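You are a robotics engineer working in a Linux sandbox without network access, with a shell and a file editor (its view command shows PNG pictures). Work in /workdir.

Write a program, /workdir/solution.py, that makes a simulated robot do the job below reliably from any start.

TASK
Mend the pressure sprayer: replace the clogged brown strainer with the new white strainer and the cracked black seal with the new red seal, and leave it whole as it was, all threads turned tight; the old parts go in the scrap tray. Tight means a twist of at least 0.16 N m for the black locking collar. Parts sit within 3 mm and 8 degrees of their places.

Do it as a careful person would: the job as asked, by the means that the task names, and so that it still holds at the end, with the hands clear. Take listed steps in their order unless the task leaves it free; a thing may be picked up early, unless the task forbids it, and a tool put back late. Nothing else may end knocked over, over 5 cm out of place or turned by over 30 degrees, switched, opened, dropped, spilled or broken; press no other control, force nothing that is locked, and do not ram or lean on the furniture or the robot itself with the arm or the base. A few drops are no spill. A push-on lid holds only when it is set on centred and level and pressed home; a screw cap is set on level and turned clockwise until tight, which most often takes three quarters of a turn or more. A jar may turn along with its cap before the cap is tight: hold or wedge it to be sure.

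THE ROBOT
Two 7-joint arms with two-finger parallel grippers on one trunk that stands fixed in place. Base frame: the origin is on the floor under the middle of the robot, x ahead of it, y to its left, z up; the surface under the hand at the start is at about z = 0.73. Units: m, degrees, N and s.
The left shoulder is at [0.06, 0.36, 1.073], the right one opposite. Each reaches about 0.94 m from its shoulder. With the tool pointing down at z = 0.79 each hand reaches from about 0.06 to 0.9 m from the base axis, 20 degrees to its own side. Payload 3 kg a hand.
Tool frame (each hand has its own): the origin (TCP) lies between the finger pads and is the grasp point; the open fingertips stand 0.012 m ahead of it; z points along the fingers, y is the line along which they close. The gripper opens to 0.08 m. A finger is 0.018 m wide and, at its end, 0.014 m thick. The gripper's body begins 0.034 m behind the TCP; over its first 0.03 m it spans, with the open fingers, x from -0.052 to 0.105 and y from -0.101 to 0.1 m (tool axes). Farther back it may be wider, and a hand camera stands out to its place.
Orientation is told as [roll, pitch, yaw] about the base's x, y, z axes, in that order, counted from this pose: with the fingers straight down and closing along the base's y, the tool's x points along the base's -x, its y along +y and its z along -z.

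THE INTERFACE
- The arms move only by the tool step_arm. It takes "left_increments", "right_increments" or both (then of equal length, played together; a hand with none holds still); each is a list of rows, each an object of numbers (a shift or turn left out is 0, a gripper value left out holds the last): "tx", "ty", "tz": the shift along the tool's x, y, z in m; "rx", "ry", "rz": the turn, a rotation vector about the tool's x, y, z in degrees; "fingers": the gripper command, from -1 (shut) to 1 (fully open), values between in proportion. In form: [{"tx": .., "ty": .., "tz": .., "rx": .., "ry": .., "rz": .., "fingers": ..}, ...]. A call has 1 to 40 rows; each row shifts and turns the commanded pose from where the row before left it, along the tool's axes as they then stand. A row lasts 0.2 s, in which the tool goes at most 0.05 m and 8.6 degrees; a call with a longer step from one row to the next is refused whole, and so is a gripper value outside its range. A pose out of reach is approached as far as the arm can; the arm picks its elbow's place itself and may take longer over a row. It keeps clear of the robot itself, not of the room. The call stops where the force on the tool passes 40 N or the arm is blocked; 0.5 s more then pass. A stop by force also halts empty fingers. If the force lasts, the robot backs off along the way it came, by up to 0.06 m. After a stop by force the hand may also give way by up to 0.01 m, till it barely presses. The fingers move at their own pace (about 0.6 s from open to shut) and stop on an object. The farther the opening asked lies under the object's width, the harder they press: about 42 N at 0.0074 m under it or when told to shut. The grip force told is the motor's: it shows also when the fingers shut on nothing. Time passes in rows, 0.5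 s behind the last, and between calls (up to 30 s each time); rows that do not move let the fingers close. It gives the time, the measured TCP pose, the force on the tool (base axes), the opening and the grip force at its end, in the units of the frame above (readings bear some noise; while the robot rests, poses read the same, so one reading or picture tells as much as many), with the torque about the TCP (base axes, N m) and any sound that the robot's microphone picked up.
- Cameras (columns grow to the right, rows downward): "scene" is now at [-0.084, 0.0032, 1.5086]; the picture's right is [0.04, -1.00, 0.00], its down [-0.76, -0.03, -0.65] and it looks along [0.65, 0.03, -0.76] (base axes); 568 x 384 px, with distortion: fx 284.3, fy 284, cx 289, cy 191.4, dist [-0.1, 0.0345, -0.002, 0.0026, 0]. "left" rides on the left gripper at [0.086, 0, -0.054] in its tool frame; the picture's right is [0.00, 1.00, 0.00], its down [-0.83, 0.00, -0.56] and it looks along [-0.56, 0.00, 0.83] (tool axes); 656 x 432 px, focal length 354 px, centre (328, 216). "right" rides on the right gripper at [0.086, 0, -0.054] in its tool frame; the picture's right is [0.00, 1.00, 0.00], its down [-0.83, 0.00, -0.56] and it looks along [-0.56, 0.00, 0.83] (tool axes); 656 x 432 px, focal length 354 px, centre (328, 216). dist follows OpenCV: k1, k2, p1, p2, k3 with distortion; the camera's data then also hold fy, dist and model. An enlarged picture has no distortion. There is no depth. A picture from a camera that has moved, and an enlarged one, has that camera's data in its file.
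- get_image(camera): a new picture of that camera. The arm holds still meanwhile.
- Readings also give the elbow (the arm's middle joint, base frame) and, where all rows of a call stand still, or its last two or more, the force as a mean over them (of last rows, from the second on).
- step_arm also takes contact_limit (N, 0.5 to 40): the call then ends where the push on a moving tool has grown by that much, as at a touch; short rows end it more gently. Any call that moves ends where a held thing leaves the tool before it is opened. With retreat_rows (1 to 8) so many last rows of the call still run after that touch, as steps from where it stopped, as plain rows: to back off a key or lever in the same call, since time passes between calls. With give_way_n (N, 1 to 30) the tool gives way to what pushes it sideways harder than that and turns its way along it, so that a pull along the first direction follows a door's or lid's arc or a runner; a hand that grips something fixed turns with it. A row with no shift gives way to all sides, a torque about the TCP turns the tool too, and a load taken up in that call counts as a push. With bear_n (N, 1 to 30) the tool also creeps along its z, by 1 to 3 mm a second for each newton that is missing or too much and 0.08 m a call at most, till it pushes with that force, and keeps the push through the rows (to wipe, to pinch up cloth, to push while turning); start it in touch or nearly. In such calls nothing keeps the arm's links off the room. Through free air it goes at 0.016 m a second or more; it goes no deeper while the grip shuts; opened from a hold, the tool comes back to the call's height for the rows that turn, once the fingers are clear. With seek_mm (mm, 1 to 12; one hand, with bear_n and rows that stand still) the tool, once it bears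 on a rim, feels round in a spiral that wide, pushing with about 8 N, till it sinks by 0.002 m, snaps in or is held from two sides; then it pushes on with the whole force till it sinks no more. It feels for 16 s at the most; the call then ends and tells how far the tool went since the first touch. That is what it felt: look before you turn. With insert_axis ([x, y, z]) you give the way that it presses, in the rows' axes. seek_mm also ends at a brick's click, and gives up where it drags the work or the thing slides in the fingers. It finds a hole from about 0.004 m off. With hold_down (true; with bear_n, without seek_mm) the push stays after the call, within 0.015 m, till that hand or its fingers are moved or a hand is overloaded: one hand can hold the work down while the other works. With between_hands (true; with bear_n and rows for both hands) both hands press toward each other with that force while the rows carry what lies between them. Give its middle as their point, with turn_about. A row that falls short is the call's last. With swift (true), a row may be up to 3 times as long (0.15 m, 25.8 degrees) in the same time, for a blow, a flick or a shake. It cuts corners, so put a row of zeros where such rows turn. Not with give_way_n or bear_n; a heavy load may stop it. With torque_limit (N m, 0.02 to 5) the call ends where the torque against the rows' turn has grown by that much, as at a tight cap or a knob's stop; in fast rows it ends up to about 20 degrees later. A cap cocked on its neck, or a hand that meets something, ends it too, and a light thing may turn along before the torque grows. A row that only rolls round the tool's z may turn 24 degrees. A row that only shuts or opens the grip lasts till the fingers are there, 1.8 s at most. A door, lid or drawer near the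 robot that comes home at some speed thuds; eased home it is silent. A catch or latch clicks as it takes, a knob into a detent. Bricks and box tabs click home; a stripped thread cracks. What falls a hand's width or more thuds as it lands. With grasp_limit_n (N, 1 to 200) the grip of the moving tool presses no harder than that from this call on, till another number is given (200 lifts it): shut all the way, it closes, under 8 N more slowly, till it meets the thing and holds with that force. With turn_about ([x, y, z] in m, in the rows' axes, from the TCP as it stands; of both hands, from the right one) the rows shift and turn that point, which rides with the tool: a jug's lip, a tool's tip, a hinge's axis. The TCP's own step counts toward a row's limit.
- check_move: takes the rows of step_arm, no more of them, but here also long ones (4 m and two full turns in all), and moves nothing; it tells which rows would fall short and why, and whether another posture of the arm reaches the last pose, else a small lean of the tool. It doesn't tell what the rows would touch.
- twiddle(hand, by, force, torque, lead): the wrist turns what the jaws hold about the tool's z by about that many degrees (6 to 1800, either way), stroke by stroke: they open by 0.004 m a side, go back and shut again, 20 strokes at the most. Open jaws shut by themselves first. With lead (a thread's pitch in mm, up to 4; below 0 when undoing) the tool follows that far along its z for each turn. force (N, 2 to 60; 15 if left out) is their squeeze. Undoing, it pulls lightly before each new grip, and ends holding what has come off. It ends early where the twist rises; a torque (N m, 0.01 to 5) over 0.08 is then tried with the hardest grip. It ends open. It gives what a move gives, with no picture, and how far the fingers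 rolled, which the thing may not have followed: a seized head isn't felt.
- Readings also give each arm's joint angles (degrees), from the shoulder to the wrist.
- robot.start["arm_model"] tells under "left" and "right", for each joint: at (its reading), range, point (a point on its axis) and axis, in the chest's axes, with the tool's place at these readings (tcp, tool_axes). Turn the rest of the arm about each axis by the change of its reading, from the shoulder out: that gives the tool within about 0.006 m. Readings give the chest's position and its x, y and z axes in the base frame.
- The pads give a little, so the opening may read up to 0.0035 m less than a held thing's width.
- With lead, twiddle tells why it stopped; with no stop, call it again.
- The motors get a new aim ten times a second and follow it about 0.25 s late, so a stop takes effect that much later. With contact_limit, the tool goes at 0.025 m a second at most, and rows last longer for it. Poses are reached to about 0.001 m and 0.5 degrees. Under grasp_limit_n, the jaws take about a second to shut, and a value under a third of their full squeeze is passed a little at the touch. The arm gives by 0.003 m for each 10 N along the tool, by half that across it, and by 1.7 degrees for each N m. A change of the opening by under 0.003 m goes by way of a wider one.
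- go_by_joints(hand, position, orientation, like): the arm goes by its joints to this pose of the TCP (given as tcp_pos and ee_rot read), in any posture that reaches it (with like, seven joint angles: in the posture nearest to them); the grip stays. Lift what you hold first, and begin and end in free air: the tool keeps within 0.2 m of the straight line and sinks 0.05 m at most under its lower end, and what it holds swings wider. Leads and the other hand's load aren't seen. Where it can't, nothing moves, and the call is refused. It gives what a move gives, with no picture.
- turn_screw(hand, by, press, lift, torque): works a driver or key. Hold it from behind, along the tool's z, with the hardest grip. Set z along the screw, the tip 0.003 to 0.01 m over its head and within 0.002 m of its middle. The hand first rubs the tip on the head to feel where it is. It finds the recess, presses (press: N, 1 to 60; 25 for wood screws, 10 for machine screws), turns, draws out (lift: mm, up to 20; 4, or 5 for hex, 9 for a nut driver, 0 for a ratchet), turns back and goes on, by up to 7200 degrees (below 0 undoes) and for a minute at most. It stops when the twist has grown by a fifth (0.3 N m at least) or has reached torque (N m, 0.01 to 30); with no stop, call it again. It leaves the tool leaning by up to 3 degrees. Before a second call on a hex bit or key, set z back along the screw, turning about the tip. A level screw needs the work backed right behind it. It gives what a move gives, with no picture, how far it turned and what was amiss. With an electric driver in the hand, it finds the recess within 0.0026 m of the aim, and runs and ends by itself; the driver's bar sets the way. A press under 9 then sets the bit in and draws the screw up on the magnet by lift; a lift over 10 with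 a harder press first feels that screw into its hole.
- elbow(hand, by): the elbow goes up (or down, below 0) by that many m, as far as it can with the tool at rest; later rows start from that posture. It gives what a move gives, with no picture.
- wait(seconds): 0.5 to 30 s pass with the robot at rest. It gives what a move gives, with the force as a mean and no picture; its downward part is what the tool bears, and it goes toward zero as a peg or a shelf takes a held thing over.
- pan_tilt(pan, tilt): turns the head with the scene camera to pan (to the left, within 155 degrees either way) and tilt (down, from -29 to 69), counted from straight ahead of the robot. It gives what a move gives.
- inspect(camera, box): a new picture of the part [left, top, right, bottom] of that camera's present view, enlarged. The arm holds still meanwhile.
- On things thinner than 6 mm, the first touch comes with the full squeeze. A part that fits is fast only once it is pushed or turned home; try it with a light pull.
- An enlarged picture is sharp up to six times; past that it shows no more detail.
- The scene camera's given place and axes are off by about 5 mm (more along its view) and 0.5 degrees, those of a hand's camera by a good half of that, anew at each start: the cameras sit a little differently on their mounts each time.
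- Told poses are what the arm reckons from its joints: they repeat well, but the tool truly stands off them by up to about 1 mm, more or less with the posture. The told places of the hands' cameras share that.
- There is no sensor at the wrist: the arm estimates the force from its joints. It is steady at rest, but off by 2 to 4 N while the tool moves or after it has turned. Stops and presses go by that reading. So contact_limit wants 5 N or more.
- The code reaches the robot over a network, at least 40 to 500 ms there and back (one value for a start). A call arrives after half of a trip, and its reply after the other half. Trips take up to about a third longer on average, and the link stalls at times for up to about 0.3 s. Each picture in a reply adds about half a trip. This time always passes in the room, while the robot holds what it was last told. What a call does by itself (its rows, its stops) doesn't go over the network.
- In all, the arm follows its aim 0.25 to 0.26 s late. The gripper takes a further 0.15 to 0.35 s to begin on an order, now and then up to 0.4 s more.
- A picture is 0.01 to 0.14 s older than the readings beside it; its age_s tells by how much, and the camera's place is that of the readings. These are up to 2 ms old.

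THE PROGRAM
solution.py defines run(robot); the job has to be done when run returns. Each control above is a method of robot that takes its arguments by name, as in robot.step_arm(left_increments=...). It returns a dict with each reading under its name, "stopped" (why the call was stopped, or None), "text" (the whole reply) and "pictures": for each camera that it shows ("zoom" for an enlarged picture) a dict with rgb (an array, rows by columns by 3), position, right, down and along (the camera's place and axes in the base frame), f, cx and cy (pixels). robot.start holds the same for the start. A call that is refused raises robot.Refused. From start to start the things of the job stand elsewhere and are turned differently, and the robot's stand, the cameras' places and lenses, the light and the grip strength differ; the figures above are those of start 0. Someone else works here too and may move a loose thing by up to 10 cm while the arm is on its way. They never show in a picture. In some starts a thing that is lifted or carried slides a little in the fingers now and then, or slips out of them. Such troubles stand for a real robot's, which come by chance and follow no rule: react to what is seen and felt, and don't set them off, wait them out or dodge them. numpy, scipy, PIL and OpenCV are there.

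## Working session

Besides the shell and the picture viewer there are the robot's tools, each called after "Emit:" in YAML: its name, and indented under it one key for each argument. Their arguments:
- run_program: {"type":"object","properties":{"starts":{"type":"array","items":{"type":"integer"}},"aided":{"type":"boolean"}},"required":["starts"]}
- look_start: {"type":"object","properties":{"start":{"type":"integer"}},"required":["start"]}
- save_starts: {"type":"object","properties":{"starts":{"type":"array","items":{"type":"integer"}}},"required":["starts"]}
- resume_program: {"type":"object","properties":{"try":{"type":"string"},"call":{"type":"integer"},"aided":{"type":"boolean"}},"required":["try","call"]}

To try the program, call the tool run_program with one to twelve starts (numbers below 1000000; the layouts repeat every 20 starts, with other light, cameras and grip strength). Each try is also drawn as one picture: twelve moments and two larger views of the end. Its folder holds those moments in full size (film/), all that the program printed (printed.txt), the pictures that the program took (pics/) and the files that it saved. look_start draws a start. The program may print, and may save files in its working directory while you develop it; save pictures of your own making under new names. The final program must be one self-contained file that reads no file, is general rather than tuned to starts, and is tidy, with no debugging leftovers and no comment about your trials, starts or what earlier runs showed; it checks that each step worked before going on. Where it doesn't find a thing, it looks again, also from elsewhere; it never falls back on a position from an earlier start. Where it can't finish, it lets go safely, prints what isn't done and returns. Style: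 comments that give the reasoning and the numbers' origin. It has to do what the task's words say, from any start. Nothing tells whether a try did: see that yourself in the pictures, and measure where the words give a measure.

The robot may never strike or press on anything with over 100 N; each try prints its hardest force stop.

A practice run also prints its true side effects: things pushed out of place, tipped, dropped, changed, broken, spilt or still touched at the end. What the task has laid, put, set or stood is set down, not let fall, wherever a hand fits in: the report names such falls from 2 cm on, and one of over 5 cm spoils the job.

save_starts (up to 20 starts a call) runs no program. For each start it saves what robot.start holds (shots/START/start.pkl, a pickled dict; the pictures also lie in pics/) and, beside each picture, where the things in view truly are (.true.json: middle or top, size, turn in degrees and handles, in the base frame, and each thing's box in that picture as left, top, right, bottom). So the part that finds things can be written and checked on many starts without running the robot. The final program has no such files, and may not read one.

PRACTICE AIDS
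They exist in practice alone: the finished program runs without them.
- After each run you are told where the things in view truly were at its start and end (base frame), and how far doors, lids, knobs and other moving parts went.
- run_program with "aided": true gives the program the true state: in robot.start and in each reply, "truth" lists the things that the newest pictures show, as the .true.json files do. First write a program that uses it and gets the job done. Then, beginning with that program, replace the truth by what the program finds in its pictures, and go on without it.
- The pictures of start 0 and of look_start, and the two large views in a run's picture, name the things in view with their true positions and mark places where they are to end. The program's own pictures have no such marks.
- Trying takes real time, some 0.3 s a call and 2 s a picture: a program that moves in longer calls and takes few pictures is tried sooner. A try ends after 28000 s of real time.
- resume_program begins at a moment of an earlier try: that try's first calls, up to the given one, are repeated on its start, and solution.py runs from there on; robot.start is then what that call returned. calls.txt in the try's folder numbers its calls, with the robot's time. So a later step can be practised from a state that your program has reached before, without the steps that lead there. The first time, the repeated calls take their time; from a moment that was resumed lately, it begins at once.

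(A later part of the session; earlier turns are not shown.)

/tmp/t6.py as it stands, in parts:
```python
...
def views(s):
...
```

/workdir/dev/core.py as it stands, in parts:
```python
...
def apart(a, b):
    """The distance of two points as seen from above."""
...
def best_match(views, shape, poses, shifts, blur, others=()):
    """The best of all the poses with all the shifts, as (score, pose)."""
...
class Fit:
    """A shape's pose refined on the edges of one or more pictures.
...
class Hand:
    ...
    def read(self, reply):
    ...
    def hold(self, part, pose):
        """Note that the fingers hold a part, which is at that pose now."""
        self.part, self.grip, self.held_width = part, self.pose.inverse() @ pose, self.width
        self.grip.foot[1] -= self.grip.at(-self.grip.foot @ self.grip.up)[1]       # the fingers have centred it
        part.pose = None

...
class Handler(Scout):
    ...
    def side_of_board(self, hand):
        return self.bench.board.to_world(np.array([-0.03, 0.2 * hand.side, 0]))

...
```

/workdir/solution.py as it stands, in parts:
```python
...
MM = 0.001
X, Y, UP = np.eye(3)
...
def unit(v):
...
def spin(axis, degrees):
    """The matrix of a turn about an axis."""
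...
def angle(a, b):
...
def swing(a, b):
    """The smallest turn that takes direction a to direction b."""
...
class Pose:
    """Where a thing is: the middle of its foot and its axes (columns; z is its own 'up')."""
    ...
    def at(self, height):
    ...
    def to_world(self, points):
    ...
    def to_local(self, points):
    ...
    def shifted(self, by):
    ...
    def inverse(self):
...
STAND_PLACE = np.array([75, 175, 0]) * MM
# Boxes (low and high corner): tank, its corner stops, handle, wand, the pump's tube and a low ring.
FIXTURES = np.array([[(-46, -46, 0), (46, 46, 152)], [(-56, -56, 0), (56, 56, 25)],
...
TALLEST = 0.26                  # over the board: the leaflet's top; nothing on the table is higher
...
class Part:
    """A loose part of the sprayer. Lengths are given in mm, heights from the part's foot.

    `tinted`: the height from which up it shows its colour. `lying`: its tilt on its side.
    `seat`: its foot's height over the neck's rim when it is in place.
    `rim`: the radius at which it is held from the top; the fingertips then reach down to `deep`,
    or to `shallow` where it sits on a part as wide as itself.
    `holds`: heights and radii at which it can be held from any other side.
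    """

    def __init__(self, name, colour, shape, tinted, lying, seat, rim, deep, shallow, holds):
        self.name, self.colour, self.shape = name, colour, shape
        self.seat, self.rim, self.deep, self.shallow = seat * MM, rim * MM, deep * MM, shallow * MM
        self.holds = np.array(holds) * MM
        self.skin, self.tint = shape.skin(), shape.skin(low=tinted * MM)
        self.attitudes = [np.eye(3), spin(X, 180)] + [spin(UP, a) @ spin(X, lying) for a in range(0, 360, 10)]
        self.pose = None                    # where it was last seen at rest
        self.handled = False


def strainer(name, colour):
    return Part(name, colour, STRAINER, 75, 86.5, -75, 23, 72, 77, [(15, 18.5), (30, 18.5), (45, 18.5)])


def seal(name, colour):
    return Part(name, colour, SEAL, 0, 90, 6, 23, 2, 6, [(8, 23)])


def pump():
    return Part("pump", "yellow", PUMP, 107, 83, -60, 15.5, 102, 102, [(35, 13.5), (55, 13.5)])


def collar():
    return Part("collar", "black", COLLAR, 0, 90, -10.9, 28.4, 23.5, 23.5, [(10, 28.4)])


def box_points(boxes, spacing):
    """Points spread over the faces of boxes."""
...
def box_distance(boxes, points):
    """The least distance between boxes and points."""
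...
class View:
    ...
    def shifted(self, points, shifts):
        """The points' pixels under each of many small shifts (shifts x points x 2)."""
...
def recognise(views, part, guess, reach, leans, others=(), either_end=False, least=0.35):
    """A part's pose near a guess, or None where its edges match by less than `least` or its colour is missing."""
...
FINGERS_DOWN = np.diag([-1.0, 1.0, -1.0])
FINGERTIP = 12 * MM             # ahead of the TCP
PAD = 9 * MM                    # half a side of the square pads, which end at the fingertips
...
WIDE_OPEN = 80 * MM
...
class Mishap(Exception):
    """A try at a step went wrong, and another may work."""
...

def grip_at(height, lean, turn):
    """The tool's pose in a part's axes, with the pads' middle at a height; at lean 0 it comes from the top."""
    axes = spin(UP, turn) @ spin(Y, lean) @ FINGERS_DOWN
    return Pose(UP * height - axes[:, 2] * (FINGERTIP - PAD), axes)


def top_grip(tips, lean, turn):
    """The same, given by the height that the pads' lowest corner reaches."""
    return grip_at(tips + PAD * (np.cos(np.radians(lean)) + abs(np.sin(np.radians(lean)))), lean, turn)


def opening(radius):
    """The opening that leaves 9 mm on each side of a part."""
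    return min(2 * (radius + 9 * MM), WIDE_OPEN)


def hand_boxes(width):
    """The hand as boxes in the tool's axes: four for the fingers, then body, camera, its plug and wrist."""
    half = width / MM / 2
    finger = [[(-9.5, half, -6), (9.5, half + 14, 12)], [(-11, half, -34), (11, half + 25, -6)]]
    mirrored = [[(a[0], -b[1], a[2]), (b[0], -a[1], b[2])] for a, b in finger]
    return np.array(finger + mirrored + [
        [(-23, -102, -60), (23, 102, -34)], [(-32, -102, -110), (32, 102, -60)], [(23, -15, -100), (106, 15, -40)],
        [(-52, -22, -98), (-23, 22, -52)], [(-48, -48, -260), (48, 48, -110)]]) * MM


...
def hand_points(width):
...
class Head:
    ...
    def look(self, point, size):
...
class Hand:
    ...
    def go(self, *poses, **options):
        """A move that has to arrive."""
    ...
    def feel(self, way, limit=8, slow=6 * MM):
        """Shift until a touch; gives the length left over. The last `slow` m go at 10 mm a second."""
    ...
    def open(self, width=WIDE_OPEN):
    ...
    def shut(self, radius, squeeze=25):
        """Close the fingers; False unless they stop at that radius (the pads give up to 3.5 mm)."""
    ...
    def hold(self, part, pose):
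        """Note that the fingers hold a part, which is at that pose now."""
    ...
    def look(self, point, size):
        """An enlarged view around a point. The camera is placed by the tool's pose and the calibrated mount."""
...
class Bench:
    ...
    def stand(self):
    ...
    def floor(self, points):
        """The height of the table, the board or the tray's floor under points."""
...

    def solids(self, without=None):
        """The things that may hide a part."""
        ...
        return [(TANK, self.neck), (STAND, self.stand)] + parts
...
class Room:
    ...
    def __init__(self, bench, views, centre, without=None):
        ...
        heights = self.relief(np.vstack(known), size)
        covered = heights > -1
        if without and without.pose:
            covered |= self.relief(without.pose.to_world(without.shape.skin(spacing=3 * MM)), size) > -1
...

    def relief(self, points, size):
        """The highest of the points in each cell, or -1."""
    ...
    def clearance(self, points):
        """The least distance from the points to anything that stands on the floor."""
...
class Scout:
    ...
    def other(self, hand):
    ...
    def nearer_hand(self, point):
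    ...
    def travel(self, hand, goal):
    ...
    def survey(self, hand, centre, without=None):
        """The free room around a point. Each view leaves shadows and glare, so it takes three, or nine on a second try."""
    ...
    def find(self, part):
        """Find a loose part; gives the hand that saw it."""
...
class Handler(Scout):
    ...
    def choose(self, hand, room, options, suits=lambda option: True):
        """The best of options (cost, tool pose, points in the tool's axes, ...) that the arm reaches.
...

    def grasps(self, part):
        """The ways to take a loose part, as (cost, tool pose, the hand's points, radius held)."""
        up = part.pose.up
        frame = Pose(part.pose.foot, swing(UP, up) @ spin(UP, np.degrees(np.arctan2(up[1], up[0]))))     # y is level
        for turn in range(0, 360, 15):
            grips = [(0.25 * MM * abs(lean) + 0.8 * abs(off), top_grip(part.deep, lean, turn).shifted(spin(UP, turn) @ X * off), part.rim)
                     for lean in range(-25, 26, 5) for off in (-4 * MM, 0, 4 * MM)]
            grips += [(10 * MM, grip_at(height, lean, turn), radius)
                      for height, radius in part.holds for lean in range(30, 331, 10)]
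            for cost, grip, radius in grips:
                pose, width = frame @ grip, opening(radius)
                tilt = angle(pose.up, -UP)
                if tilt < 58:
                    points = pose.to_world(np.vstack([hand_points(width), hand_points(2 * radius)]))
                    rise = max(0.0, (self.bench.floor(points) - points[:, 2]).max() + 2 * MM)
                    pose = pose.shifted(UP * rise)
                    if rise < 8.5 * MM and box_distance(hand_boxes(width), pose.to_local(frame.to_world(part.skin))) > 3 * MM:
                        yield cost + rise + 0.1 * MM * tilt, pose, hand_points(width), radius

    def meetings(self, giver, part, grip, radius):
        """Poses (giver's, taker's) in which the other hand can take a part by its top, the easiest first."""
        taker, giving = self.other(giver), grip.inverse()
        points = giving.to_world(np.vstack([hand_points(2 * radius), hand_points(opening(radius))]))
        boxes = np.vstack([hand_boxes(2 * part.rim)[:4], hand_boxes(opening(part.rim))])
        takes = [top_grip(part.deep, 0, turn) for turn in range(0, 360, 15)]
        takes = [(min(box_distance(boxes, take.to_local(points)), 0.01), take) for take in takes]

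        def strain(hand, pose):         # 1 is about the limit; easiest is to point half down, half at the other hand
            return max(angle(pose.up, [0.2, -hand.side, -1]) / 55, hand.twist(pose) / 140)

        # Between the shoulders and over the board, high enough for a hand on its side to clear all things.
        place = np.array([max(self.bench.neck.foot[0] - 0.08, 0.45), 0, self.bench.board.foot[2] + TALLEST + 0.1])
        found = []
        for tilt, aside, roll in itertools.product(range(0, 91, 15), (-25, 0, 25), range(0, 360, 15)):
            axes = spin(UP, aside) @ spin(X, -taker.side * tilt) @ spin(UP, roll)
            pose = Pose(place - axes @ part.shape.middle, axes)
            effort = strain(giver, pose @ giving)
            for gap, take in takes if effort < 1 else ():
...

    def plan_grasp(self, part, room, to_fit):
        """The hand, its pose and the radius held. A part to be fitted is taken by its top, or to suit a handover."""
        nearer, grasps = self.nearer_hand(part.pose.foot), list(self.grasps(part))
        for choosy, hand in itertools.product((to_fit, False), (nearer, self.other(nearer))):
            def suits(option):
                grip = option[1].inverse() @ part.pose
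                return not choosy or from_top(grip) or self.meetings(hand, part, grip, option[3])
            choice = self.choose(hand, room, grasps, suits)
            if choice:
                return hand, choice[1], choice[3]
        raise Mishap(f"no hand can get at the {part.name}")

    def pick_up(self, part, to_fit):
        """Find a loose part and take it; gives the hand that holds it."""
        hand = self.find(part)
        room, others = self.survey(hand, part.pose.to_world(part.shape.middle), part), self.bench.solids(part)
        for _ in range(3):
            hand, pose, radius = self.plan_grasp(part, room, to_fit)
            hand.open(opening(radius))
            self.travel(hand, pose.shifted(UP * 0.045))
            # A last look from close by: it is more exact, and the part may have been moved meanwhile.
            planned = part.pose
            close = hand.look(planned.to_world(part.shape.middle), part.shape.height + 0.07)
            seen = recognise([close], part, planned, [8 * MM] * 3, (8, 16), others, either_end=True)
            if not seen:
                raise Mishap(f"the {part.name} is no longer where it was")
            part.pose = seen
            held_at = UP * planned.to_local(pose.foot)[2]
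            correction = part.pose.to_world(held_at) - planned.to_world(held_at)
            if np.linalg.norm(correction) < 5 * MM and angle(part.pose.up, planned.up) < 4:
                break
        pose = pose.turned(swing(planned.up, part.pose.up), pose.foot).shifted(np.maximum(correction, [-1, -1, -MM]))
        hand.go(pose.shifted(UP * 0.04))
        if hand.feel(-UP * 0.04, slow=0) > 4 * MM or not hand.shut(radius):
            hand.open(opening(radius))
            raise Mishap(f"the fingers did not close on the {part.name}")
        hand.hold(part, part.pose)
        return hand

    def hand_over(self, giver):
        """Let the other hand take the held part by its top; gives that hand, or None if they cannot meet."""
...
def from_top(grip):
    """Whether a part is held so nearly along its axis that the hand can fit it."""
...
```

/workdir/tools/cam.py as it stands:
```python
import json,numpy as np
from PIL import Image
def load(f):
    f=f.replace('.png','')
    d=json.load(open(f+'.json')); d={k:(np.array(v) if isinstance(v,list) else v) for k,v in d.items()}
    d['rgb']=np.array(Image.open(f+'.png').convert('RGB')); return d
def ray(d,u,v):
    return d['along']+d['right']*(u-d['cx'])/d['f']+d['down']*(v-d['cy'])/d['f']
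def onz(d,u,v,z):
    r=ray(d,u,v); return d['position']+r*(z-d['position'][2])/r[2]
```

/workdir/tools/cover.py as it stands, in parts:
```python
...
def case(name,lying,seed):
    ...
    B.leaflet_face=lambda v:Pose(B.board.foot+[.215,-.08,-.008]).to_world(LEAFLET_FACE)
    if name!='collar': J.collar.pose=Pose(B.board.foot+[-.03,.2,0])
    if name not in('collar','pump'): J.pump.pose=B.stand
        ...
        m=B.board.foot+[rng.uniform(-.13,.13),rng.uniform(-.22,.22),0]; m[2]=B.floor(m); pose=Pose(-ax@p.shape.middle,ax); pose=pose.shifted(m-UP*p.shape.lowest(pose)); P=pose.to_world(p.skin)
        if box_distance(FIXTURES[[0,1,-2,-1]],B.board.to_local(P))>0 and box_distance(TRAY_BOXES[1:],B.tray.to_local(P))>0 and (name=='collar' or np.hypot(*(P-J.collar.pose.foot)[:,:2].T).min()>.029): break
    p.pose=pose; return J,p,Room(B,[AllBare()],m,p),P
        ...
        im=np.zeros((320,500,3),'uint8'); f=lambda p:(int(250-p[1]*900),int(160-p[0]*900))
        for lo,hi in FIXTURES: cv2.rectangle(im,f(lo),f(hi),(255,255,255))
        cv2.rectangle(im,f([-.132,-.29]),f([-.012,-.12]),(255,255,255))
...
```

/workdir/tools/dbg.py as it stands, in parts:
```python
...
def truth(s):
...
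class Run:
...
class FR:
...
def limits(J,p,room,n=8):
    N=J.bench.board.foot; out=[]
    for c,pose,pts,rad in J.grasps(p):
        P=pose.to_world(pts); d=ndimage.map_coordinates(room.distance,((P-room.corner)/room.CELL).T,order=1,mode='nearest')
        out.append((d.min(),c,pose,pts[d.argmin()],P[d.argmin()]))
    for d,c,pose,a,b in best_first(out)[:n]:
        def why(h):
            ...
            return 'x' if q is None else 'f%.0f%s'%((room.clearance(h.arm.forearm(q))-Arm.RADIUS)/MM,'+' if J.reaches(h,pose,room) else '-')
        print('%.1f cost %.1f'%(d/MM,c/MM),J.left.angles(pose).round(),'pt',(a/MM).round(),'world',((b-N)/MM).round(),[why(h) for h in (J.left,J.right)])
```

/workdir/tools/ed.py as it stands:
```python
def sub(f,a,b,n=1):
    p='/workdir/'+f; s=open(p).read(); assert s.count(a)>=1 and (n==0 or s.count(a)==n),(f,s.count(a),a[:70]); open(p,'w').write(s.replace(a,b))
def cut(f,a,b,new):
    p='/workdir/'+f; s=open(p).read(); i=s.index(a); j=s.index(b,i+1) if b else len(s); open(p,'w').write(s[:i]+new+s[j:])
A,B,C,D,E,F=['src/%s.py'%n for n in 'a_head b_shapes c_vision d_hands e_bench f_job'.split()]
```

View /tmp/a.png

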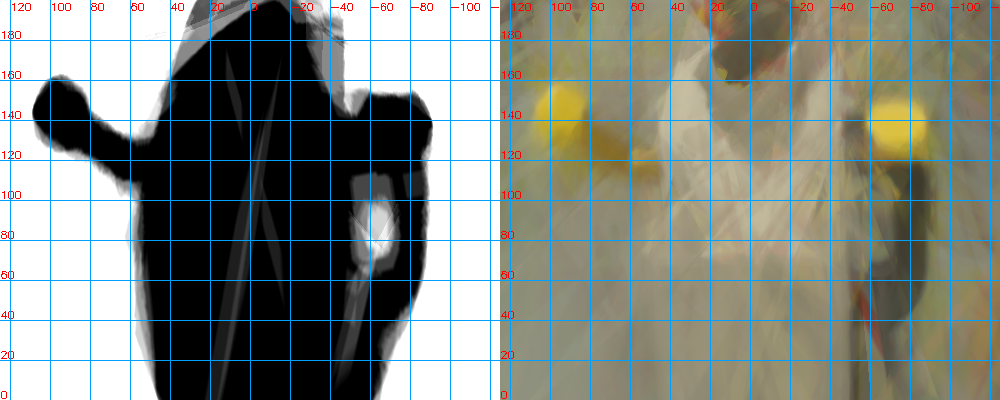

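```bash
cd /workdir && ./py - <<'EOF'
from ed import *
cut(B,"# Boxes (low and high corner): tank","WALL =",'''# Boxes (low and high corner): the tank, its corner stops and a low ring; then its handle and wand.
FIXTURES = np.array([[(-46, -46, 0), (46, 46, 140)], [(53, -197, 0), (97, -153, 16)]]
                    + [[(x, y, 0), (x + 24, y + 24, 22)] for x in (-54, 30) for y in (-54, 30)]) * MM
OVERHANGS = np.array([[(-10, -93, 42), (10, -46, 146)], [(-8, 46, 108), (8, 108, 156)]]) * MM
''')
sub(B,"the tank, its corner stops and a low ring; then its handle","the tank, a low ring and the tank's corner stops; then its handle")
sub(B,"    `holds`: heights and radii at which it can be held from any other side.\n","")
sub(B,"deep, shallow, holds):","deep, shallow):")
sub(B,"        self.holds = np.array(holds) * MM\n","""        # Its straight stretches that are long enough to be held, as (low, high, radius).
        self.bands = [(z, z + dz, r) for (r, z), (_, dz) in zip(shape.outline, shape.steps) if dz > 7.5 * MM]
""")
sub(B,", [(15, 18.5), (30, 18.5), (45, 18.5)])",")")
sub(B,", [(8, 23)])",")")
sub(B,", [(35, 13.5), (55, 13.5)])",")")
sub(B,", [(10, 28.4)])",")")
cut(D,"def opening(radius)","def hand_boxes",'''def opening(radius, play=9 * MM):
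    """The opening that leaves so much play on each side of a part."""
    return min(2 * (radius + play), WIDE_OPEN)


''')
sub(E,"    def solids(self, without=None):",'''    def roofed(self, points):
        """Whether any of the points would meet the handle or the wand on its way straight up."""
        return box_distance(OVERHANGS * [(1, 1, 0), (1, 1, 1)], self.board.to_local(points)) < 5 * MM

    def solids(self, without=None):''')
cut(E,"        covered = heights > -1\n","    def relief",'''        overhangs = bench.board.to_world(box_points(OVERHANGS, 4 * MM))
        known += [overhangs] + [pose.to_world(shape.skin(spacing=3 * MM)) for shape, pose in bench.solids()]
        covered = ndimage.binary_dilation(ndimage.binary_fill_holes(self.relief(np.vstack(known), size) > -1))
        tops = ndimage.grey_opening(np.where(covered, 0, tops.reshape(size)), 2)
        self.tops = np.maximum(tops, heights)
        filled = np.arange(0, TALLEST + 0.1, self.CELL) < self.tops[..., None] + self.CELL / 2
        filled &= self.tops[..., None] > self.CELL      # the floor itself is minded by its exact height
        index = np.round((overhangs - self.corner) / self.CELL).astype(int)
        filled[tuple(index[np.all((index >= 0) & (index < filled.shape), axis=1)].T)] = True
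        filled = ndimage.binary_fill_holes(filled)
        outside, inside = (ndimage.distance_transform_edt(mask) - 0.5 * mask for mask in (~filled, filled))
        self.distance = (outside - inside) * self.CELL

''')
cut(F,"    def grasps(self, part):","    def meetings",'''    def grasps(self, part):
        """The ways to take a loose part, as (cost, tool pose, the hand's points, radius held, opening)."""
        up = part.pose.up
        frame = Pose(part.pose.foot, swing(UP, up) @ spin(UP, np.degrees(np.arctan2(up[1], up[0]))))     # y is level
        grips = [(0.25 * MM * abs(lean) + 0.8 * abs(off), top_grip(part.deep, lean).shifted(X * off), part.bands[-1])
                 for lean in range(-25, 26, 5) for off in (-4 * MM, 0, 4 * MM)]
        grips += [(10 * MM, grip_at(height, lean), band) for band in part.bands for lean in range(0, 360, 10)
                  for height in np.linspace(*band[:2], 2 * round((band[1] - band[0]) / 0.014) + 1)[1::2]]
        skin = frame.to_world(part.skin)
        for turned, (cost, grip, (low, high, radius)) in itertools.product(turnings(frame), grips):
            tilt = angle(turned.axes @ grip.up, -UP)
            for play in (9 * MM, 4 * MM) if tilt < 58 else ():
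                pose, width = turned @ grip, opening(radius, play)
                points = pose.to_world(np.vstack([hand_points(width), hand_points(2 * radius)]))
                rise = max(0.0, (self.bench.floor(points) - points[:, 2]).max() + 2 * MM)
                pose = pose.shifted(UP * rise)
                # Raised off the floor, the pads still have to lie on 4 mm of the part's widest line.
                line = pose.to_local(frame.at(np.arange(low + MM / 2, high, MM)[:, None]))
                on_pads = np.abs(line[:, ::2] - [0, FINGERTIP - PAD]).max(axis=1) < PAD - MM / 2
                if on_pads.sum() >= 4 and box_distance(hand_boxes(width), pose.to_local(skin)) > 3 * MM:
                    awkward = rise + 0.1 * MM * tilt + 9 * MM - play + 8 * MM * self.bench.roofed(points)
                    yield cost + awkward, pose, hand_points(width), radius, width

    def way_out(self, room, part, pose, width):
        """A shift from a grasp to the open sky, along which the hand can come in and leave with the part; or None."""
        skin, points = part.pose.to_world(part.skin), pose.to_world(hand_points(width))
        touching = min(room.clearance(skin), 0) - MM
        ways = [UP, -pose.up] + [spin(UP, side) @ unit([2, 0, 1]) for side in range(0, 360, 20)]
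        for length, way in itertools.product((0.045, 0.08, 0.12), ways):
            if not self.bench.roofed(np.vstack([skin, points]) + length * way) and all(
                    room.clearance(points + shift) > MM and room.clearance(skin + shift) > touching
                    and box_distance(hand_boxes(width), pose.to_local(skin - shift)) > MM
                    for shift in np.arange(length, 0, -0.01)[:, None] * way):
                return length * way
        return None

''')
sub(D,'''def grip_at(height, lean, turn):''','''def turnings(pose):
    """A pose turned all round its own axis, in steps of 15 degrees."""
    return [Pose(pose.foot, pose.axes @ spin(UP, turn)) for turn in range(0, 360, 15)]


def grip_at(height, lean):''')
sub(D,"axes = spin(UP, turn) @ spin(Y, lean) @ FINGERS_DOWN","axes = spin(Y, lean) @ FINGERS_DOWN")
sub(D,"def top_grip(tips, lean, turn):","def top_grip(tips, lean):")
sub(D,", lean, turn)\n",", lean)\n")
sub(F,"        takes = [top_grip(part.deep, 0, turn) for turn in range(0, 360, 15)]\n","        takes = turnings(top_grip(part.deep, 0))\n")
cut(F,"    def plan_grasp(self","    def hand_over",'''    def plan_grasp(self, part, room, to_fit):
        """The hand, its pose, the radius held and the opening.

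        A part to be fitted is taken by its top, or else so as to suit a handover, or else anyhow.
        """
        nearer, grasps = self.nearer_hand(part.pose.foot), list(self.grasps(part))
        for choosy, hand in itertools.product((True, False) if to_fit else (False,), (nearer, self.other(nearer))):
            def suits(option):
                _, pose, _, radius, width = option
                grip = pose.inverse() @ part.pose
                return (self.way_out(room, part, pose, width) is not None
                        and (not choosy or from_top(grip) or self.meetings(hand, part, grip, radius)))
            choice = self.choose(hand, room, grasps, suits)
            if choice:
                return hand, choice[1], *choice[3:]
        raise Mishap(f"no hand can get at the {part.name}")

    def pick_up(self, part, to_fit):
        """Find a loose part and take it; gives the hand that holds it."""
        hand = self.find(part)
        room = self.survey(hand, part.pose.to_world(part.shape.middle), part)
        for _ in range(4):
            hand, pose, radius, width = self.plan_grasp(part, room, to_fit)
            way = self.way_out(room, part, pose, width)
            hand.open(width)
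            self.travel(hand, pose.shifted(way))
            try:
                self.take(hand, part, pose, unit(way), radius)
            finally:
                hand.go(Pose(pose.foot + way, hand.aim.axes), pace=0.025)
            if hand.part:
                return hand
        raise Mishap(f"the {part.name} does not lie still")

    def take(self, hand, part, pose, way, radius):
        """Close in on a part and grip it, unless a last look from close by calls for a new plan."""
        planned, width = part.pose, hand.width
        hand.go(pose.shifted(way * 0.045), pace=0.015)
        close = hand.look(planned.to_world(part.shape.middle), part.shape.height + 0.07)
        seen = recognise([close], part, planned, [8 * MM] * 3, (8, 16), self.bench.solids(part), either_end=True)
        if not seen:
            raise Mishap(f"the {part.name} is no longer where it was")
        part.pose = seen
        held_at = UP * planned.to_local(pose.foot)[2]
        correction = seen.to_world(held_at) - planned.to_world(held_at)
        if np.linalg.norm(correction) > 5 * MM or angle(seen.up, planned.up) > 4:
            return
        pose = pose.turned(swing(planned.up, seen.up), pose.foot).shifted(np.maximum(correction, [-1, -1, -MM]))
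        hand.go(pose.shifted(way * 0.04))
        if hand.feel(-way * 0.04, slow=0) > 4 * MM or not hand.shut(radius):
            hand.open(width)
            raise Mishap(f"the fingers did not close on the {part.name}")
        hand.hold(part, seen)

''')
sub('tools/cover.py',"box_distance(FIXTURES[[0,1,-2,-1]],B.board.to_local(P))>0","box_distance(np.vstack([FIXTURES,OVERHANGS]),B.board.to_local(P))>0 and np.hypot(*(P-B.stand.foot)[:,:2].T).min()>.018")
sub('tools/cover.py',"for lo,hi in FIXTURES:","for lo,hi in np.vstack([FIXTURES,OVERHANGS]):")
sub('tools/dbg.py',"for c,pose,pts,rad in","for c,pose,pts,rad,w in")
sub('tools/dbg.py',"P[d.argmin()]))\n    for d,c,pose,a,b in","P[d.argmin()],w))\n    for d,c,pose,a,b,w in")
sub('tools/dbg.py',"[why(h) for h in (J.left,J.right)])","[why(h) for h in (J.left,J.right)],J.way_out(room,p,pose,w))")
EOF
time ./py tools/cover.py
```

```text
new_seal 0 0.67 t 4.8
collar 0 0.97 t 8.5
collar 1 0.90 t 3.0
new_strainer 1 0.83 t 3.2
pump 1 0.88 t 3.4
real	3m54.549s
user	7m28.424s
sys	0m5.112s
```

View /tmp/a.png

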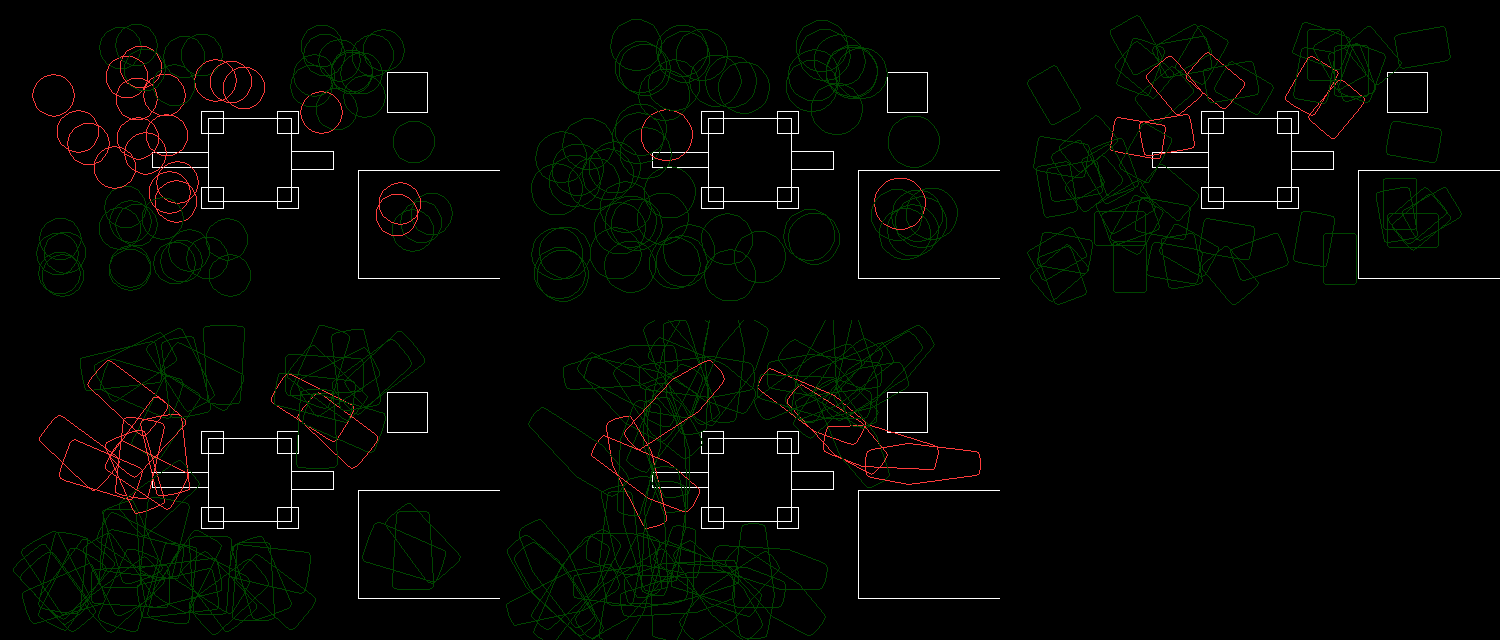

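```bash
cd /workdir && cat > /tmp/f.py <<'EOF'
from cover import *
import io,contextlib
def w(a):
    J,p,room,P=case(*a)
    try: J.plan_grasp(p,room,False); return ''
    except Mishap: pass
    o=io.StringIO()
    with contextlib.redirect_stdout(o):
        print(a,((p.pose.to_world(p.shape.middle)-J.bench.board.foot)/MM).round(),p.pose.up.round(1),end=' '); limits(J,p,room,1)
    return o.getvalue()
with Pool(2) as pool: print(''.join(pool.map(w,[(n,l,s) for n,l in (('new_seal',0),('new_strainer',1)) for s in range(60)])))
EOF
./py /tmp/f.py
```

```text
('new_seal', 0, 5) [80.  7.  6.] [ 0. -0. -1.] -5.7 cost 31.1 [-35.  35.  45.] pt [10. 41. 12.] world [42. 27. 17.] ['f50+', 'x'] None
('new_seal', 0, 7) [103. 121.   6.] [ 0. -0. -1.] 1.5 cost 25.0 [ 20.  35. -30.] pt [106.  15. -40.] world [ 64. 161. 116.] ['f49+', 'x'] [0.   0.   0.04]
('new_seal', 0, 9) [72. 95.  6.] [ 0. -0. -1.] -1.4 cost 30.0 [ 10.  39. -15.] pt [ 23.  73. -34.] world [ 97. 164.  58.] ['f54+', 'x'] [ 0.05 -0.01  0.06]
('new_seal', 0, 13) [ 92. 137.   6.] [ 0. -0. -1.] -6.5 cost 26.1 [ 35.  35. -45.] pt [  12. -102.  -47.] world [42. 43. 56.] ['f20+', 'x'] None
('new_seal', 0, 14) [-36.  89.   6.] [0. 0. 1.] 5.4 cost 30.8 [-26. -15. -60.] pt [-52.  22. -75.] world [-14.  95. 111.] ['f97-', 'x'] [-0.01  0.02  0.04]
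('new_seal', 0, 21) [28. 92.  6.] [0. 0. 1.] -7.5 cost 16.6 [-15.   0. -90.] pt [ -32.  -29. -110.] world [ -2.  87. 131.] ['f16+', 'x'] None
('new_seal', 0, 27) [ -48. -167.   10.] [0. 0. 1.] -2.5 cost 17.2 [  0. -25.  -0.] pt [-10.  41.   0.] world [ -45. -126.   25.] ['f56+', 'f60-'] None
('new_seal', 0, 29) [ -61. -163.   10.] [0. 0. 1.] -0.0 cost 17.2 [  18.  -18. -135.] pt [ 11. -52.  -6.] world [ -96. -125.   31.] ['f104+', 'f96+'] [0.   0.   0.04]
('new_seal', 0, 30) [ 24. 124.   6.] [0. 0. 1.] -5.9 cost 30.1 [ -25.  -43. -210.] pt [-38. -22. -64.] world [-30. 181.  29.] ['x', 'x'] None
('new_seal', 0, 32) [-46.  82.   6.] [0. 0. 1.] 9.5 cost 30.8 [-26. -15. -60.] pt [-10. -32.  12.] world [-67.  55.  15.] ['f108-', 'x'] [-0.01  0.02  0.04]
('new_seal', 0, 33) [ 18. 180.   6.] [ 0. -0. -1.] -3.0 cost 19.5 [  -7.   -7. -225.] pt [ 51. -15. -40.] world [ 58. 160.  64.] ['x', 'x'] None
('new_seal', 0, 36) [-25.  81.   6.] [0. 0. 1.] -6.7 cost 30.8 [-26. -15. -60.] pt [-52.  22. -86.] world [ -6.  91. 121.] ['f86-', 'x'] None
('new_seal', 0, 37) [ 53. -80.   6.] [ 0. -0. -1.] 1.9 cost 34.1 [ 25.  43. -30.] pt [106.  15. -40.] world [ 30. -49. 124.] ['f61+', 'f94+'] [0.   0.   0.04]
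('new_seal', 0, 42) [ 68. 126.   6.] [ 0. -0. -1.] -9.4 cost 27.5 [   5.   -9. -150.] pt [ 23. -44. -34.] world [ 60. 172.  53.] ['f24+', 'f-20-'] None
('new_seal', 0, 43) [88. 38.  6.] [ 0. -0. -1.] -3.9 cost 25.0 [ 20.  35. -30.] pt [ 92. -15. -40.] world [ 43.  47. 107.] ['f49+', 'x'] None
('new_seal', 0, 45) [  7. 116.   6.] [ 0. -0. -1.] -6.2 cost 33.0 [ -20.  -35. -210.] pt [ 78.  15. -88.] world [  1. 102. 135.] ['x', 'f56+'] None
('new_seal', 0, 46) [ 32. 191.   6.] [ 0. -0. -1.] -6.1 cost 34.1 [  13.  -48. -165.] pt [-12. -29. -34.] world [-10. 210.  30.] ['x', 'f-0-'] None
('new_seal', 0, 49) [ 72. 218.   6.] [ 0. -0. -1.] -3.5 cost 26.1 [-43.  25.  60.] pt [106. -15. -40.] world [ 67. 180. 124.] ['f100+', 'x'] [0.03 0.05 0.05]
('new_seal', 0, 50) [87. 21.  6.] [ 0. -0. -1.] -4.0 cost 31.1 [ 35.  35. -45.] pt [ 23. -73. -34.] world [ 45. -40.  56.] ['f45+', 'f64+'] None
('new_seal', 0, 57) [ -8. 150.   6.] [0. 0. 1.] 1.0 cost 18.4 [ -14.  -14. -225.] pt [ 64.  15. -76.] world [  8. 113. 110.] ['x', 'x'] None
('new_strainer', 1, 13) [ 92. 137.  21.] [-0.6 -0.8  0.1] -1.3 cost 11.5 [   7.   14. -130.] pt [ 32. -58. -60.] world [ 61. 162.  97.] ['f16+', 'x'] None
('new_strainer', 1, 15) [ 82. -68.  21.] [-0.5 -0.9  0.1] -6.8 cost 27.6 [  45.  -36. -111.] pt [ 23. -58. -34.] world [ -4. -84.  50.] ['f60+', 'x'] None
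('new_strainer', 1, 18) [ 57. -96.  21.] [-0.6 -0.8  0.1] -2.7 cost 23.6 [  43.  -36. -130.] pt [ 11. -52. -17.] world [ -7. -90.  43.] ['f79+', 'x'] None
('new_strainer', 1, 21) [28. 92. 21.] [1.  0.2 0.1] -12.6 cost 27.7 [ 9. 29. 14.] pt [-23.  87. -60.] world [ 72. 175.  91.] ['f22+', 'x'] None
('new_strainer', 1, 28) [  8. 125.  21.] [0.9 0.3 0.1] -7.5 cost 19.6 [  12.   11. -158.] pt [-52.  -7. -98.] world [  2. 101. 127.] ['f23+', 'x'] None
('new_strainer', 1, 30) [ 24. 124.  21.] [ 1.  -0.2  0.1] -4.7 cost 29.8 [-19. -31.  -6.] pt [ -23. -102.  -34.] world [-12.  42.  96.] ['x', 'f71+'] None
('new_strainer', 1, 34) [ 46. 115.  21.] [ 0.8 -0.6  0.1] -4.5 cost 26.3 [ -22.  -26. -220.] pt [ 23. -58. -34.] world [ 57. 182.  62.] ['x', 'x'] None
('new_strainer', 1, 36) [  9. 165.  21.] [0.3 0.9 0.1] -4.7 cost 24.9 [-21.  -8.  67.] pt [-32. -87. -85.] world [ 78. 162. 119.] ['f46+', 'x'] None
('new_strainer', 1, 45) [  7. 116.  21.] [-0.5 -0.9  0.1] -4.0 cost 23.5 [ -19.   -6. -121.] pt [ 11. -52. -23.] world [-24. 174.  31.] ['f42+', 'x'] None
('new_strainer', 1, 46) [ 32. 191.  21.] [-0.6 -0.8  0.1] -6.8 cost 16.5 [ -12.   -9. -130.] pt [  3. -32.  -6.] world [-16. 186.  24.] ['f39+', 'x'] None
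```

```bash
cd /workdir && ./py - <<'EOF'
from ed import *
sub(D,"def opening(radius, play",'''def gripped(tool, pose):
    """A part's pose in the tool's axes once the closing fingers have squared and centred it."""
    grip = tool.inverse() @ pose
    between = grip.at(-grip.foot @ grip.up)
    return grip.turned(swing(grip.up, grip.up * (X + UP)), between).shifted(-between * Y)


def opening(radius, play''')
cut(D,"        self.part, self.grip, self.held_width = part,","        part.pose = None","        self.part, self.grip, self.held_width = part, gripped(self.pose, pose), self.width\n")
cut(F,"        skin = frame.to_world(part.skin)\n","                points = pose.to_world(np.vstack([hand_points(width)",'''        # In a tight place the fingers open less, or come askew to a lying part and turn it as they close.
        openings = [(9 * MM, 0), (4 * MM, 0)] + [(0.55 * MM * abs(a), a) for a in (-40, -20, 20, 40) if abs(up[2]) < 0.5]
        skin = frame.to_world(part.skin)
        for turned, (cost, grip, (low, high, radius)) in itertools.product(turnings(frame), grips):
            square = turned @ grip
            tilt = angle(square.up, -UP)
            for play, skew in openings if tilt < 58 else ():
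                pose, width = square.turned(spin(UP, skew), square.foot), opening(radius, play)
''')
sub(F,"+ 9 * MM - play + 8","+ abs(play - 9 * MM) + 8")
sub(F,'''        touching = min(room.clearance(skin), 0) - MM
''','''        load, touching = (pose @ gripped(pose, part.pose)).to_world(part.skin), min(room.clearance(skin), 0) - MM
''')
sub(F,"np.vstack([skin, points]) + length","np.vstack([load, points]) + length")
sub(F,"room.clearance(skin + shift) > touching","room.clearance(load + shift) > touching")
sub(F,"np.array([-0.03, 0.2 * hand.side, 0])","np.array([-0.05, 0.235 * hand.side, 0])")
sub('tools/cover.py',"[-.03,.2,0]","[-.05,.235,0]")
EOF
time ./py tools/cover.py
```

```text
new_seal 0 0.72 t 4.6
collar 0 0.97 t 8.5
collar 1 0.98 t 5.6
new_strainer 1 0.88 t 8.9
pump 1 0.95 t 9.5
real	6m56.669s
user	13m27.499s
sys	0m5.326s
```

```bash
cd /workdir && cat > /tmp/f.py <<'EOF'
from dbg import *
import re
from multiprocessing import Pool
NAMES={'old strainer':'brown strainer','new strainer':'white strainer','old seal':'black seal','new seal':'red seal','pump':'air pump','collar':'collar'}
def w(d):
    n,st=map(int,re.findall(r'(\d+)_start(\d+)',d)[0]); R=Run(n,st); out=[]
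    L=[l for l in open(d+'/log.txt') if ' rec r' in l]
    ok=[(int(re.findall(r'rec r(\d+)',l)[0]),'look_for' in l) for l in L if ' OK ' in l]
    for (a,la),(b,lb),(c,lc) in zip(ok,ok[1:],ok[2:]+[(0,0)]):
        if la and lb and (not lc or n==19):
            A,B=R[a],R[b]
            if A.part!=B.part or apart(A.views[0].camera.foot,B.views[0].camera.foot)<.03: continue
            t=[v for k,v in B.truth.items() if NAMES[B.part] in k]
            if not t: continue
            t=t[0]; sh=B.shape; mid=lambda p:p.to_world(sh.middle)
            if apart(mid(B.pose),t['centre'])>.03 or apart(A.views[0].camera.foot,t['centre'])>apart(B.views[0].camera.foot,t['centre']): continue
            ra,rb=(unit(mid(r.pose)-r.views[0].camera.foot) for r in (A,B))
            s=np.linalg.lstsq(np.c_[rb,-ra],mid(A.pose)-mid(B.pose),rcond=None)[0][0]
            tri=B.pose.shifted(rb*s)
            f=Fit(A.views+B.views,sh,tri,3*MM,5,B.others,grade=.5*MM)
            out.append('%d %d %-12s '%(n,st,B.part)+' | '.join('%4.1f %3.0f'%(np.linalg.norm(mid(p)-t['centre'])/MM,angle(p.up,UP)-(t.get('tilt') or 0)) for p in (A.pose,B.pose,tri,f.pose))+' ang %.0f sh %.2f\n'%(angle(ra,rb),f.share))
    return ''.join(out[:4])
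with Pool(2) as pool: print(''.join(pool.map(w,sorted(glob.glob('/workdir/runs/01[89]_*')))))
EOF
./py /tmp/f.py
```

```text
(no output)
```

```bash
cd /workdir && sed -i "s/'look_for' in l/' shown ' in l/" /tmp/f.py && ./py /tmp/f.py
```

```text
18 22 new strainer  3.4   6 |  1.1   0 |  8.3   0 |  2.2   1 ang 29 sh 0.83
18 22 new seal      2.8  -4 |  6.6   0 |  0.7   0 |  1.0  -1 ang 27 sh 0.90
18 22 pump          4.7   0 |  8.1   1 |  2.2   1 |  0.5   0 ang 32 sh 0.97
18 22 collar        4.5  12 |  2.7   0 |  7.9   0 |  1.4   0 ang 30 sh 0.98
18 27 new strainer  2.3  -0 |  1.1  -0 |  0.9  -0 |  0.6  -1 ang 29 sh 0.89
18 27 new seal      2.5   1 |  1.9   0 |  0.3   0 |  0.4   1 ang 29 sh 0.94
18 27 pump          4.2   0 |  4.3   0 |  0.2   0 |  0.4   0 ang 32 sh 0.95
18 27 collar        3.1   6 |  3.1   0 |  5.2   0 |  1.7   1 ang 30 sh 0.98
18 31 new strainer  4.2   6 |  1.7   1 |  5.6   1 |  0.7   1 ang 28 sh 0.90
18 31 new seal      0.9   1 |  3.6   1 |  0.6   1 |  0.5   1 ang 28 sh 0.95
18 31 pump          3.0   0 |  5.4   0 |  1.7   0 |  0.6   0 ang 32 sh 0.94
18 31 collar        2.9   8 |  2.3   0 |  5.8   0 |  1.2   1 ang 30 sh 0.98
18 33 new strainer  2.9   4 |  0.7   0 |  4.8   0 |  0.2   0 ang 31 sh 0.92
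18 33 new seal      1.2   1 |  4.4   1 |  1.0   1 |  0.9   1 ang 28 sh 0.91
18 33 pump          4.4   0 |  3.1   0 |  1.5   0 |  0.9   0 ang 32 sh 0.95
18 33 collar        4.4  12 |  3.6   0 |  6.9   0 |  0.7   1 ang 30 sh 1.00
18 34 new strainer  4.4   5 |  0.7   1 |  4.7   1 |  0.6   1 ang 31 sh 0.93
18 34 new seal      2.9   1 |  5.1   1 |  0.6   1 |  0.3   0 ang 28 sh 0.95
18 34 pump          2.7   0 |  7.8   1 |  3.8   1 |  0.6   0 ang 32 sh 0.94
18 34 collar        4.9  12 |  1.2   0 |  9.4   0 |  3.2   1 ang 30 sh 0.96
18 36 new strainer  3.3   5 |  2.5   1 |  3.1   1 |  1.3   0 ang 30 sh 0.90
18 36 new seal      1.1  16 |  2.9   0 |  1.2   0 |  0.8   0 ang 28 sh 0.95
18 36 pump          4.6   0 |  4.4   0 |  1.1   0 |  0.8   0 ang 32 sh 0.96
18 36 collar        4.5  11 |  1.0   0 |  8.1   0 |  1.6   0 ang 30 sh 0.98
18 39 new strainer  4.7   6 |  1.5   0 |  6.7   0 |  1.2   0 ang 32 sh 0.93
18 39 new seal      2.1  -1 |  5.0  -0 |  1.2  -0 |  1.1  -0 ang 28 sh 0.94
18 39 pump          4.1   0 |  7.4   1 |  2.1   1 |  0.8   0 ang 32 sh 0.95
18 39 collar        4.4  11 |  2.1   0 |  6.7   0 |  0.8   0 ang 30 sh 0.98
18 44 new strainer  4.2   6 |  4.8   4 |  9.2   4 |  7.1   4 ang 33 sh 0.59
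18 44 new seal      1.8  15 |  1.7   0 |  1.8   0 |  0.7   1 ang 30 sh 0.96
18 44 pump          4.9   0 |  4.7   0 |  2.0   0 |  1.6   1 ang 32 sh 0.94
18 44 collar        3.3   6 |  3.2   0 |  1.3   0 |  1.4   0 ang 29 sh 0.99
19 40 new strainer  3.7   6 |  1.5   0 |  2.8   0 |  1.8   0 ang 33 sh 0.88
19 40 new seal      1.8   0 |  3.0   1 |  1.4   1 |  1.3   0 ang 31 sh 0.92
19 40 new seal      1.4   0 |  4.0   1 |  1.6   1 |  1.3   0 ang 31 sh 0.93
19 40 pump          3.9   0 |  7.9   2 |  4.6   2 |  1.6   0 ang 32 sh 0.96
19 41 old strainer  3.9   5 |  2.1   0 |  8.2   0 |  2.7   0 ang 33 sh 0.90
19 41 new strainer  4.3   5 |  2.5   1 |  3.9   1 |  1.0   1 ang 30 sh 0.89
19 41 new strainer  4.1   5 |  0.5   0 |  0.9   0 |  1.6   0 ang 30 sh 0.88
19 41 new seal      1.6   9 |  2.2   0 |  1.6   0 |  0.7   1 ang 30 sh 0.96
19 45 new strainer  1.1   1 |  1.4   0 |  0.7   0 |  0.5   0 ang 30 sh 0.94
19 45 new strainer  2.1   0 |  1.0   0 |  1.0   0 |  1.1   1 ang 32 sh 0.88
19 45 new seal      1.4   1 |  2.5   0 |  1.7   0 |  1.5   1 ang 29 sh 0.90
19 45 new seal      2.8   3 |  3.4   0 |  2.5   0 |  2.1   1 ang 29 sh 0.91
19 46 old seal     81.2  99 |  3.8   3 | 1253.2   3 | 1253.2   3 ang 3 sh 0.00
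19 46 old seal      3.8   3 |  8.0   2 |  0.9   2 |  0.8   1 ang 38 sh 0.91
19 46 new strainer  2.5   4 |  2.7   1 |  3.5   1 |  0.5   1 ang 30 sh 0.89
19 46 new seal      1.1   1 |  1.3   1 |  0.9   1 |  0.9   1 ang 29 sh 0.94
19 50 old seal      1.0   1 |  4.8   1 |  1.0   1 |  1.0   0 ang 19 sh 0.94
19 50 new strainer  3.6   4 |  1.5   1 |  1.9   1 |  1.0   0 ang 31 sh 0.93
19 50 new seal      1.2   4 |  4.1   0 |  0.9   0 |  0.9   0 ang 29 sh 0.94
19 50 new seal      1.4   4 |  5.7   1 |  1.9   1 |  1.7   1 ang 29 sh 0.96
19 53 old seal      2.0   1 |  5.8   1 |  1.3   1 |  1.1   0 ang 39 sh 0.94
19 53 old strainer 18.2  -0 |  9.4   0 |  2.2   0 |  0.2   0 ang 33 sh 0.88
19 53 old strainer  0.9   1 |  1.2  -0 |  1.8  -0 |  1.6  -1 ang 31 sh 0.87
19 53 old strainer  1.7   1 |  3.1  -5 |  3.1  -5 |  1.3  -0 ang 31 sh 0.92
```

```bash
cd /workdir && python3 - <<'EOF'
s=open('/tmp/f.py').read()
s=s.replace("            out.append(","""            V=A.views+B.views
            g=Fit(V,sh,B.pose,5*MM,5,B.others,reach=4*MM,grade=.5*MM)
            p=best_match(V,sh,[B.pose],np.arange(-15,16)[:,None]*MM*rb,MM,B.others)[1]
            h=Fit(V,sh,p,3*MM,3,B.others,grade=.4*MM)
            out.append([np.linalg.norm(mid(p)-t['centre'])/MM for p in (B.pose,f.pose,g.pose,h.pose)]+[abs(angle(p.up,UP)-(t.get('tilt') or 0)) for p in (B.pose,f.pose,g.pose,h.pose)]); continue
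            out.append(""")
s=s.replace("return ''.join(out[:4])","return out")
s=s[:s.index("with Pool(2)")]+"""with Pool(2) as pool: E=np.array(sum(pool.map(w,sorted(glob.glob('/workdir/runs/01[89]_*'))),[]))
print(len(E)); print(np.percentile(E,[50,80,90,95,99],axis=0))
"""
open('/tmp/f2.py','w').write(s)
EOF
./py /tmp/f2.py
```

```text
91
[[  3.26   1.01   1.23   0.96   0.45   0.43   0.44   0.44]
 [  5.4    1.59   2.43   1.5    0.96   0.7    0.73   0.64]
 [  7.87   1.86   5.39   1.77   1.28   0.83   1.09   0.82]
 [  9.27   3.22   6.56   2.09   1.81   1.07   1.43   1.07]
 [ 10.53 132.82   8.36   4.42   4.54   3.32   2.1    4.19]]
```

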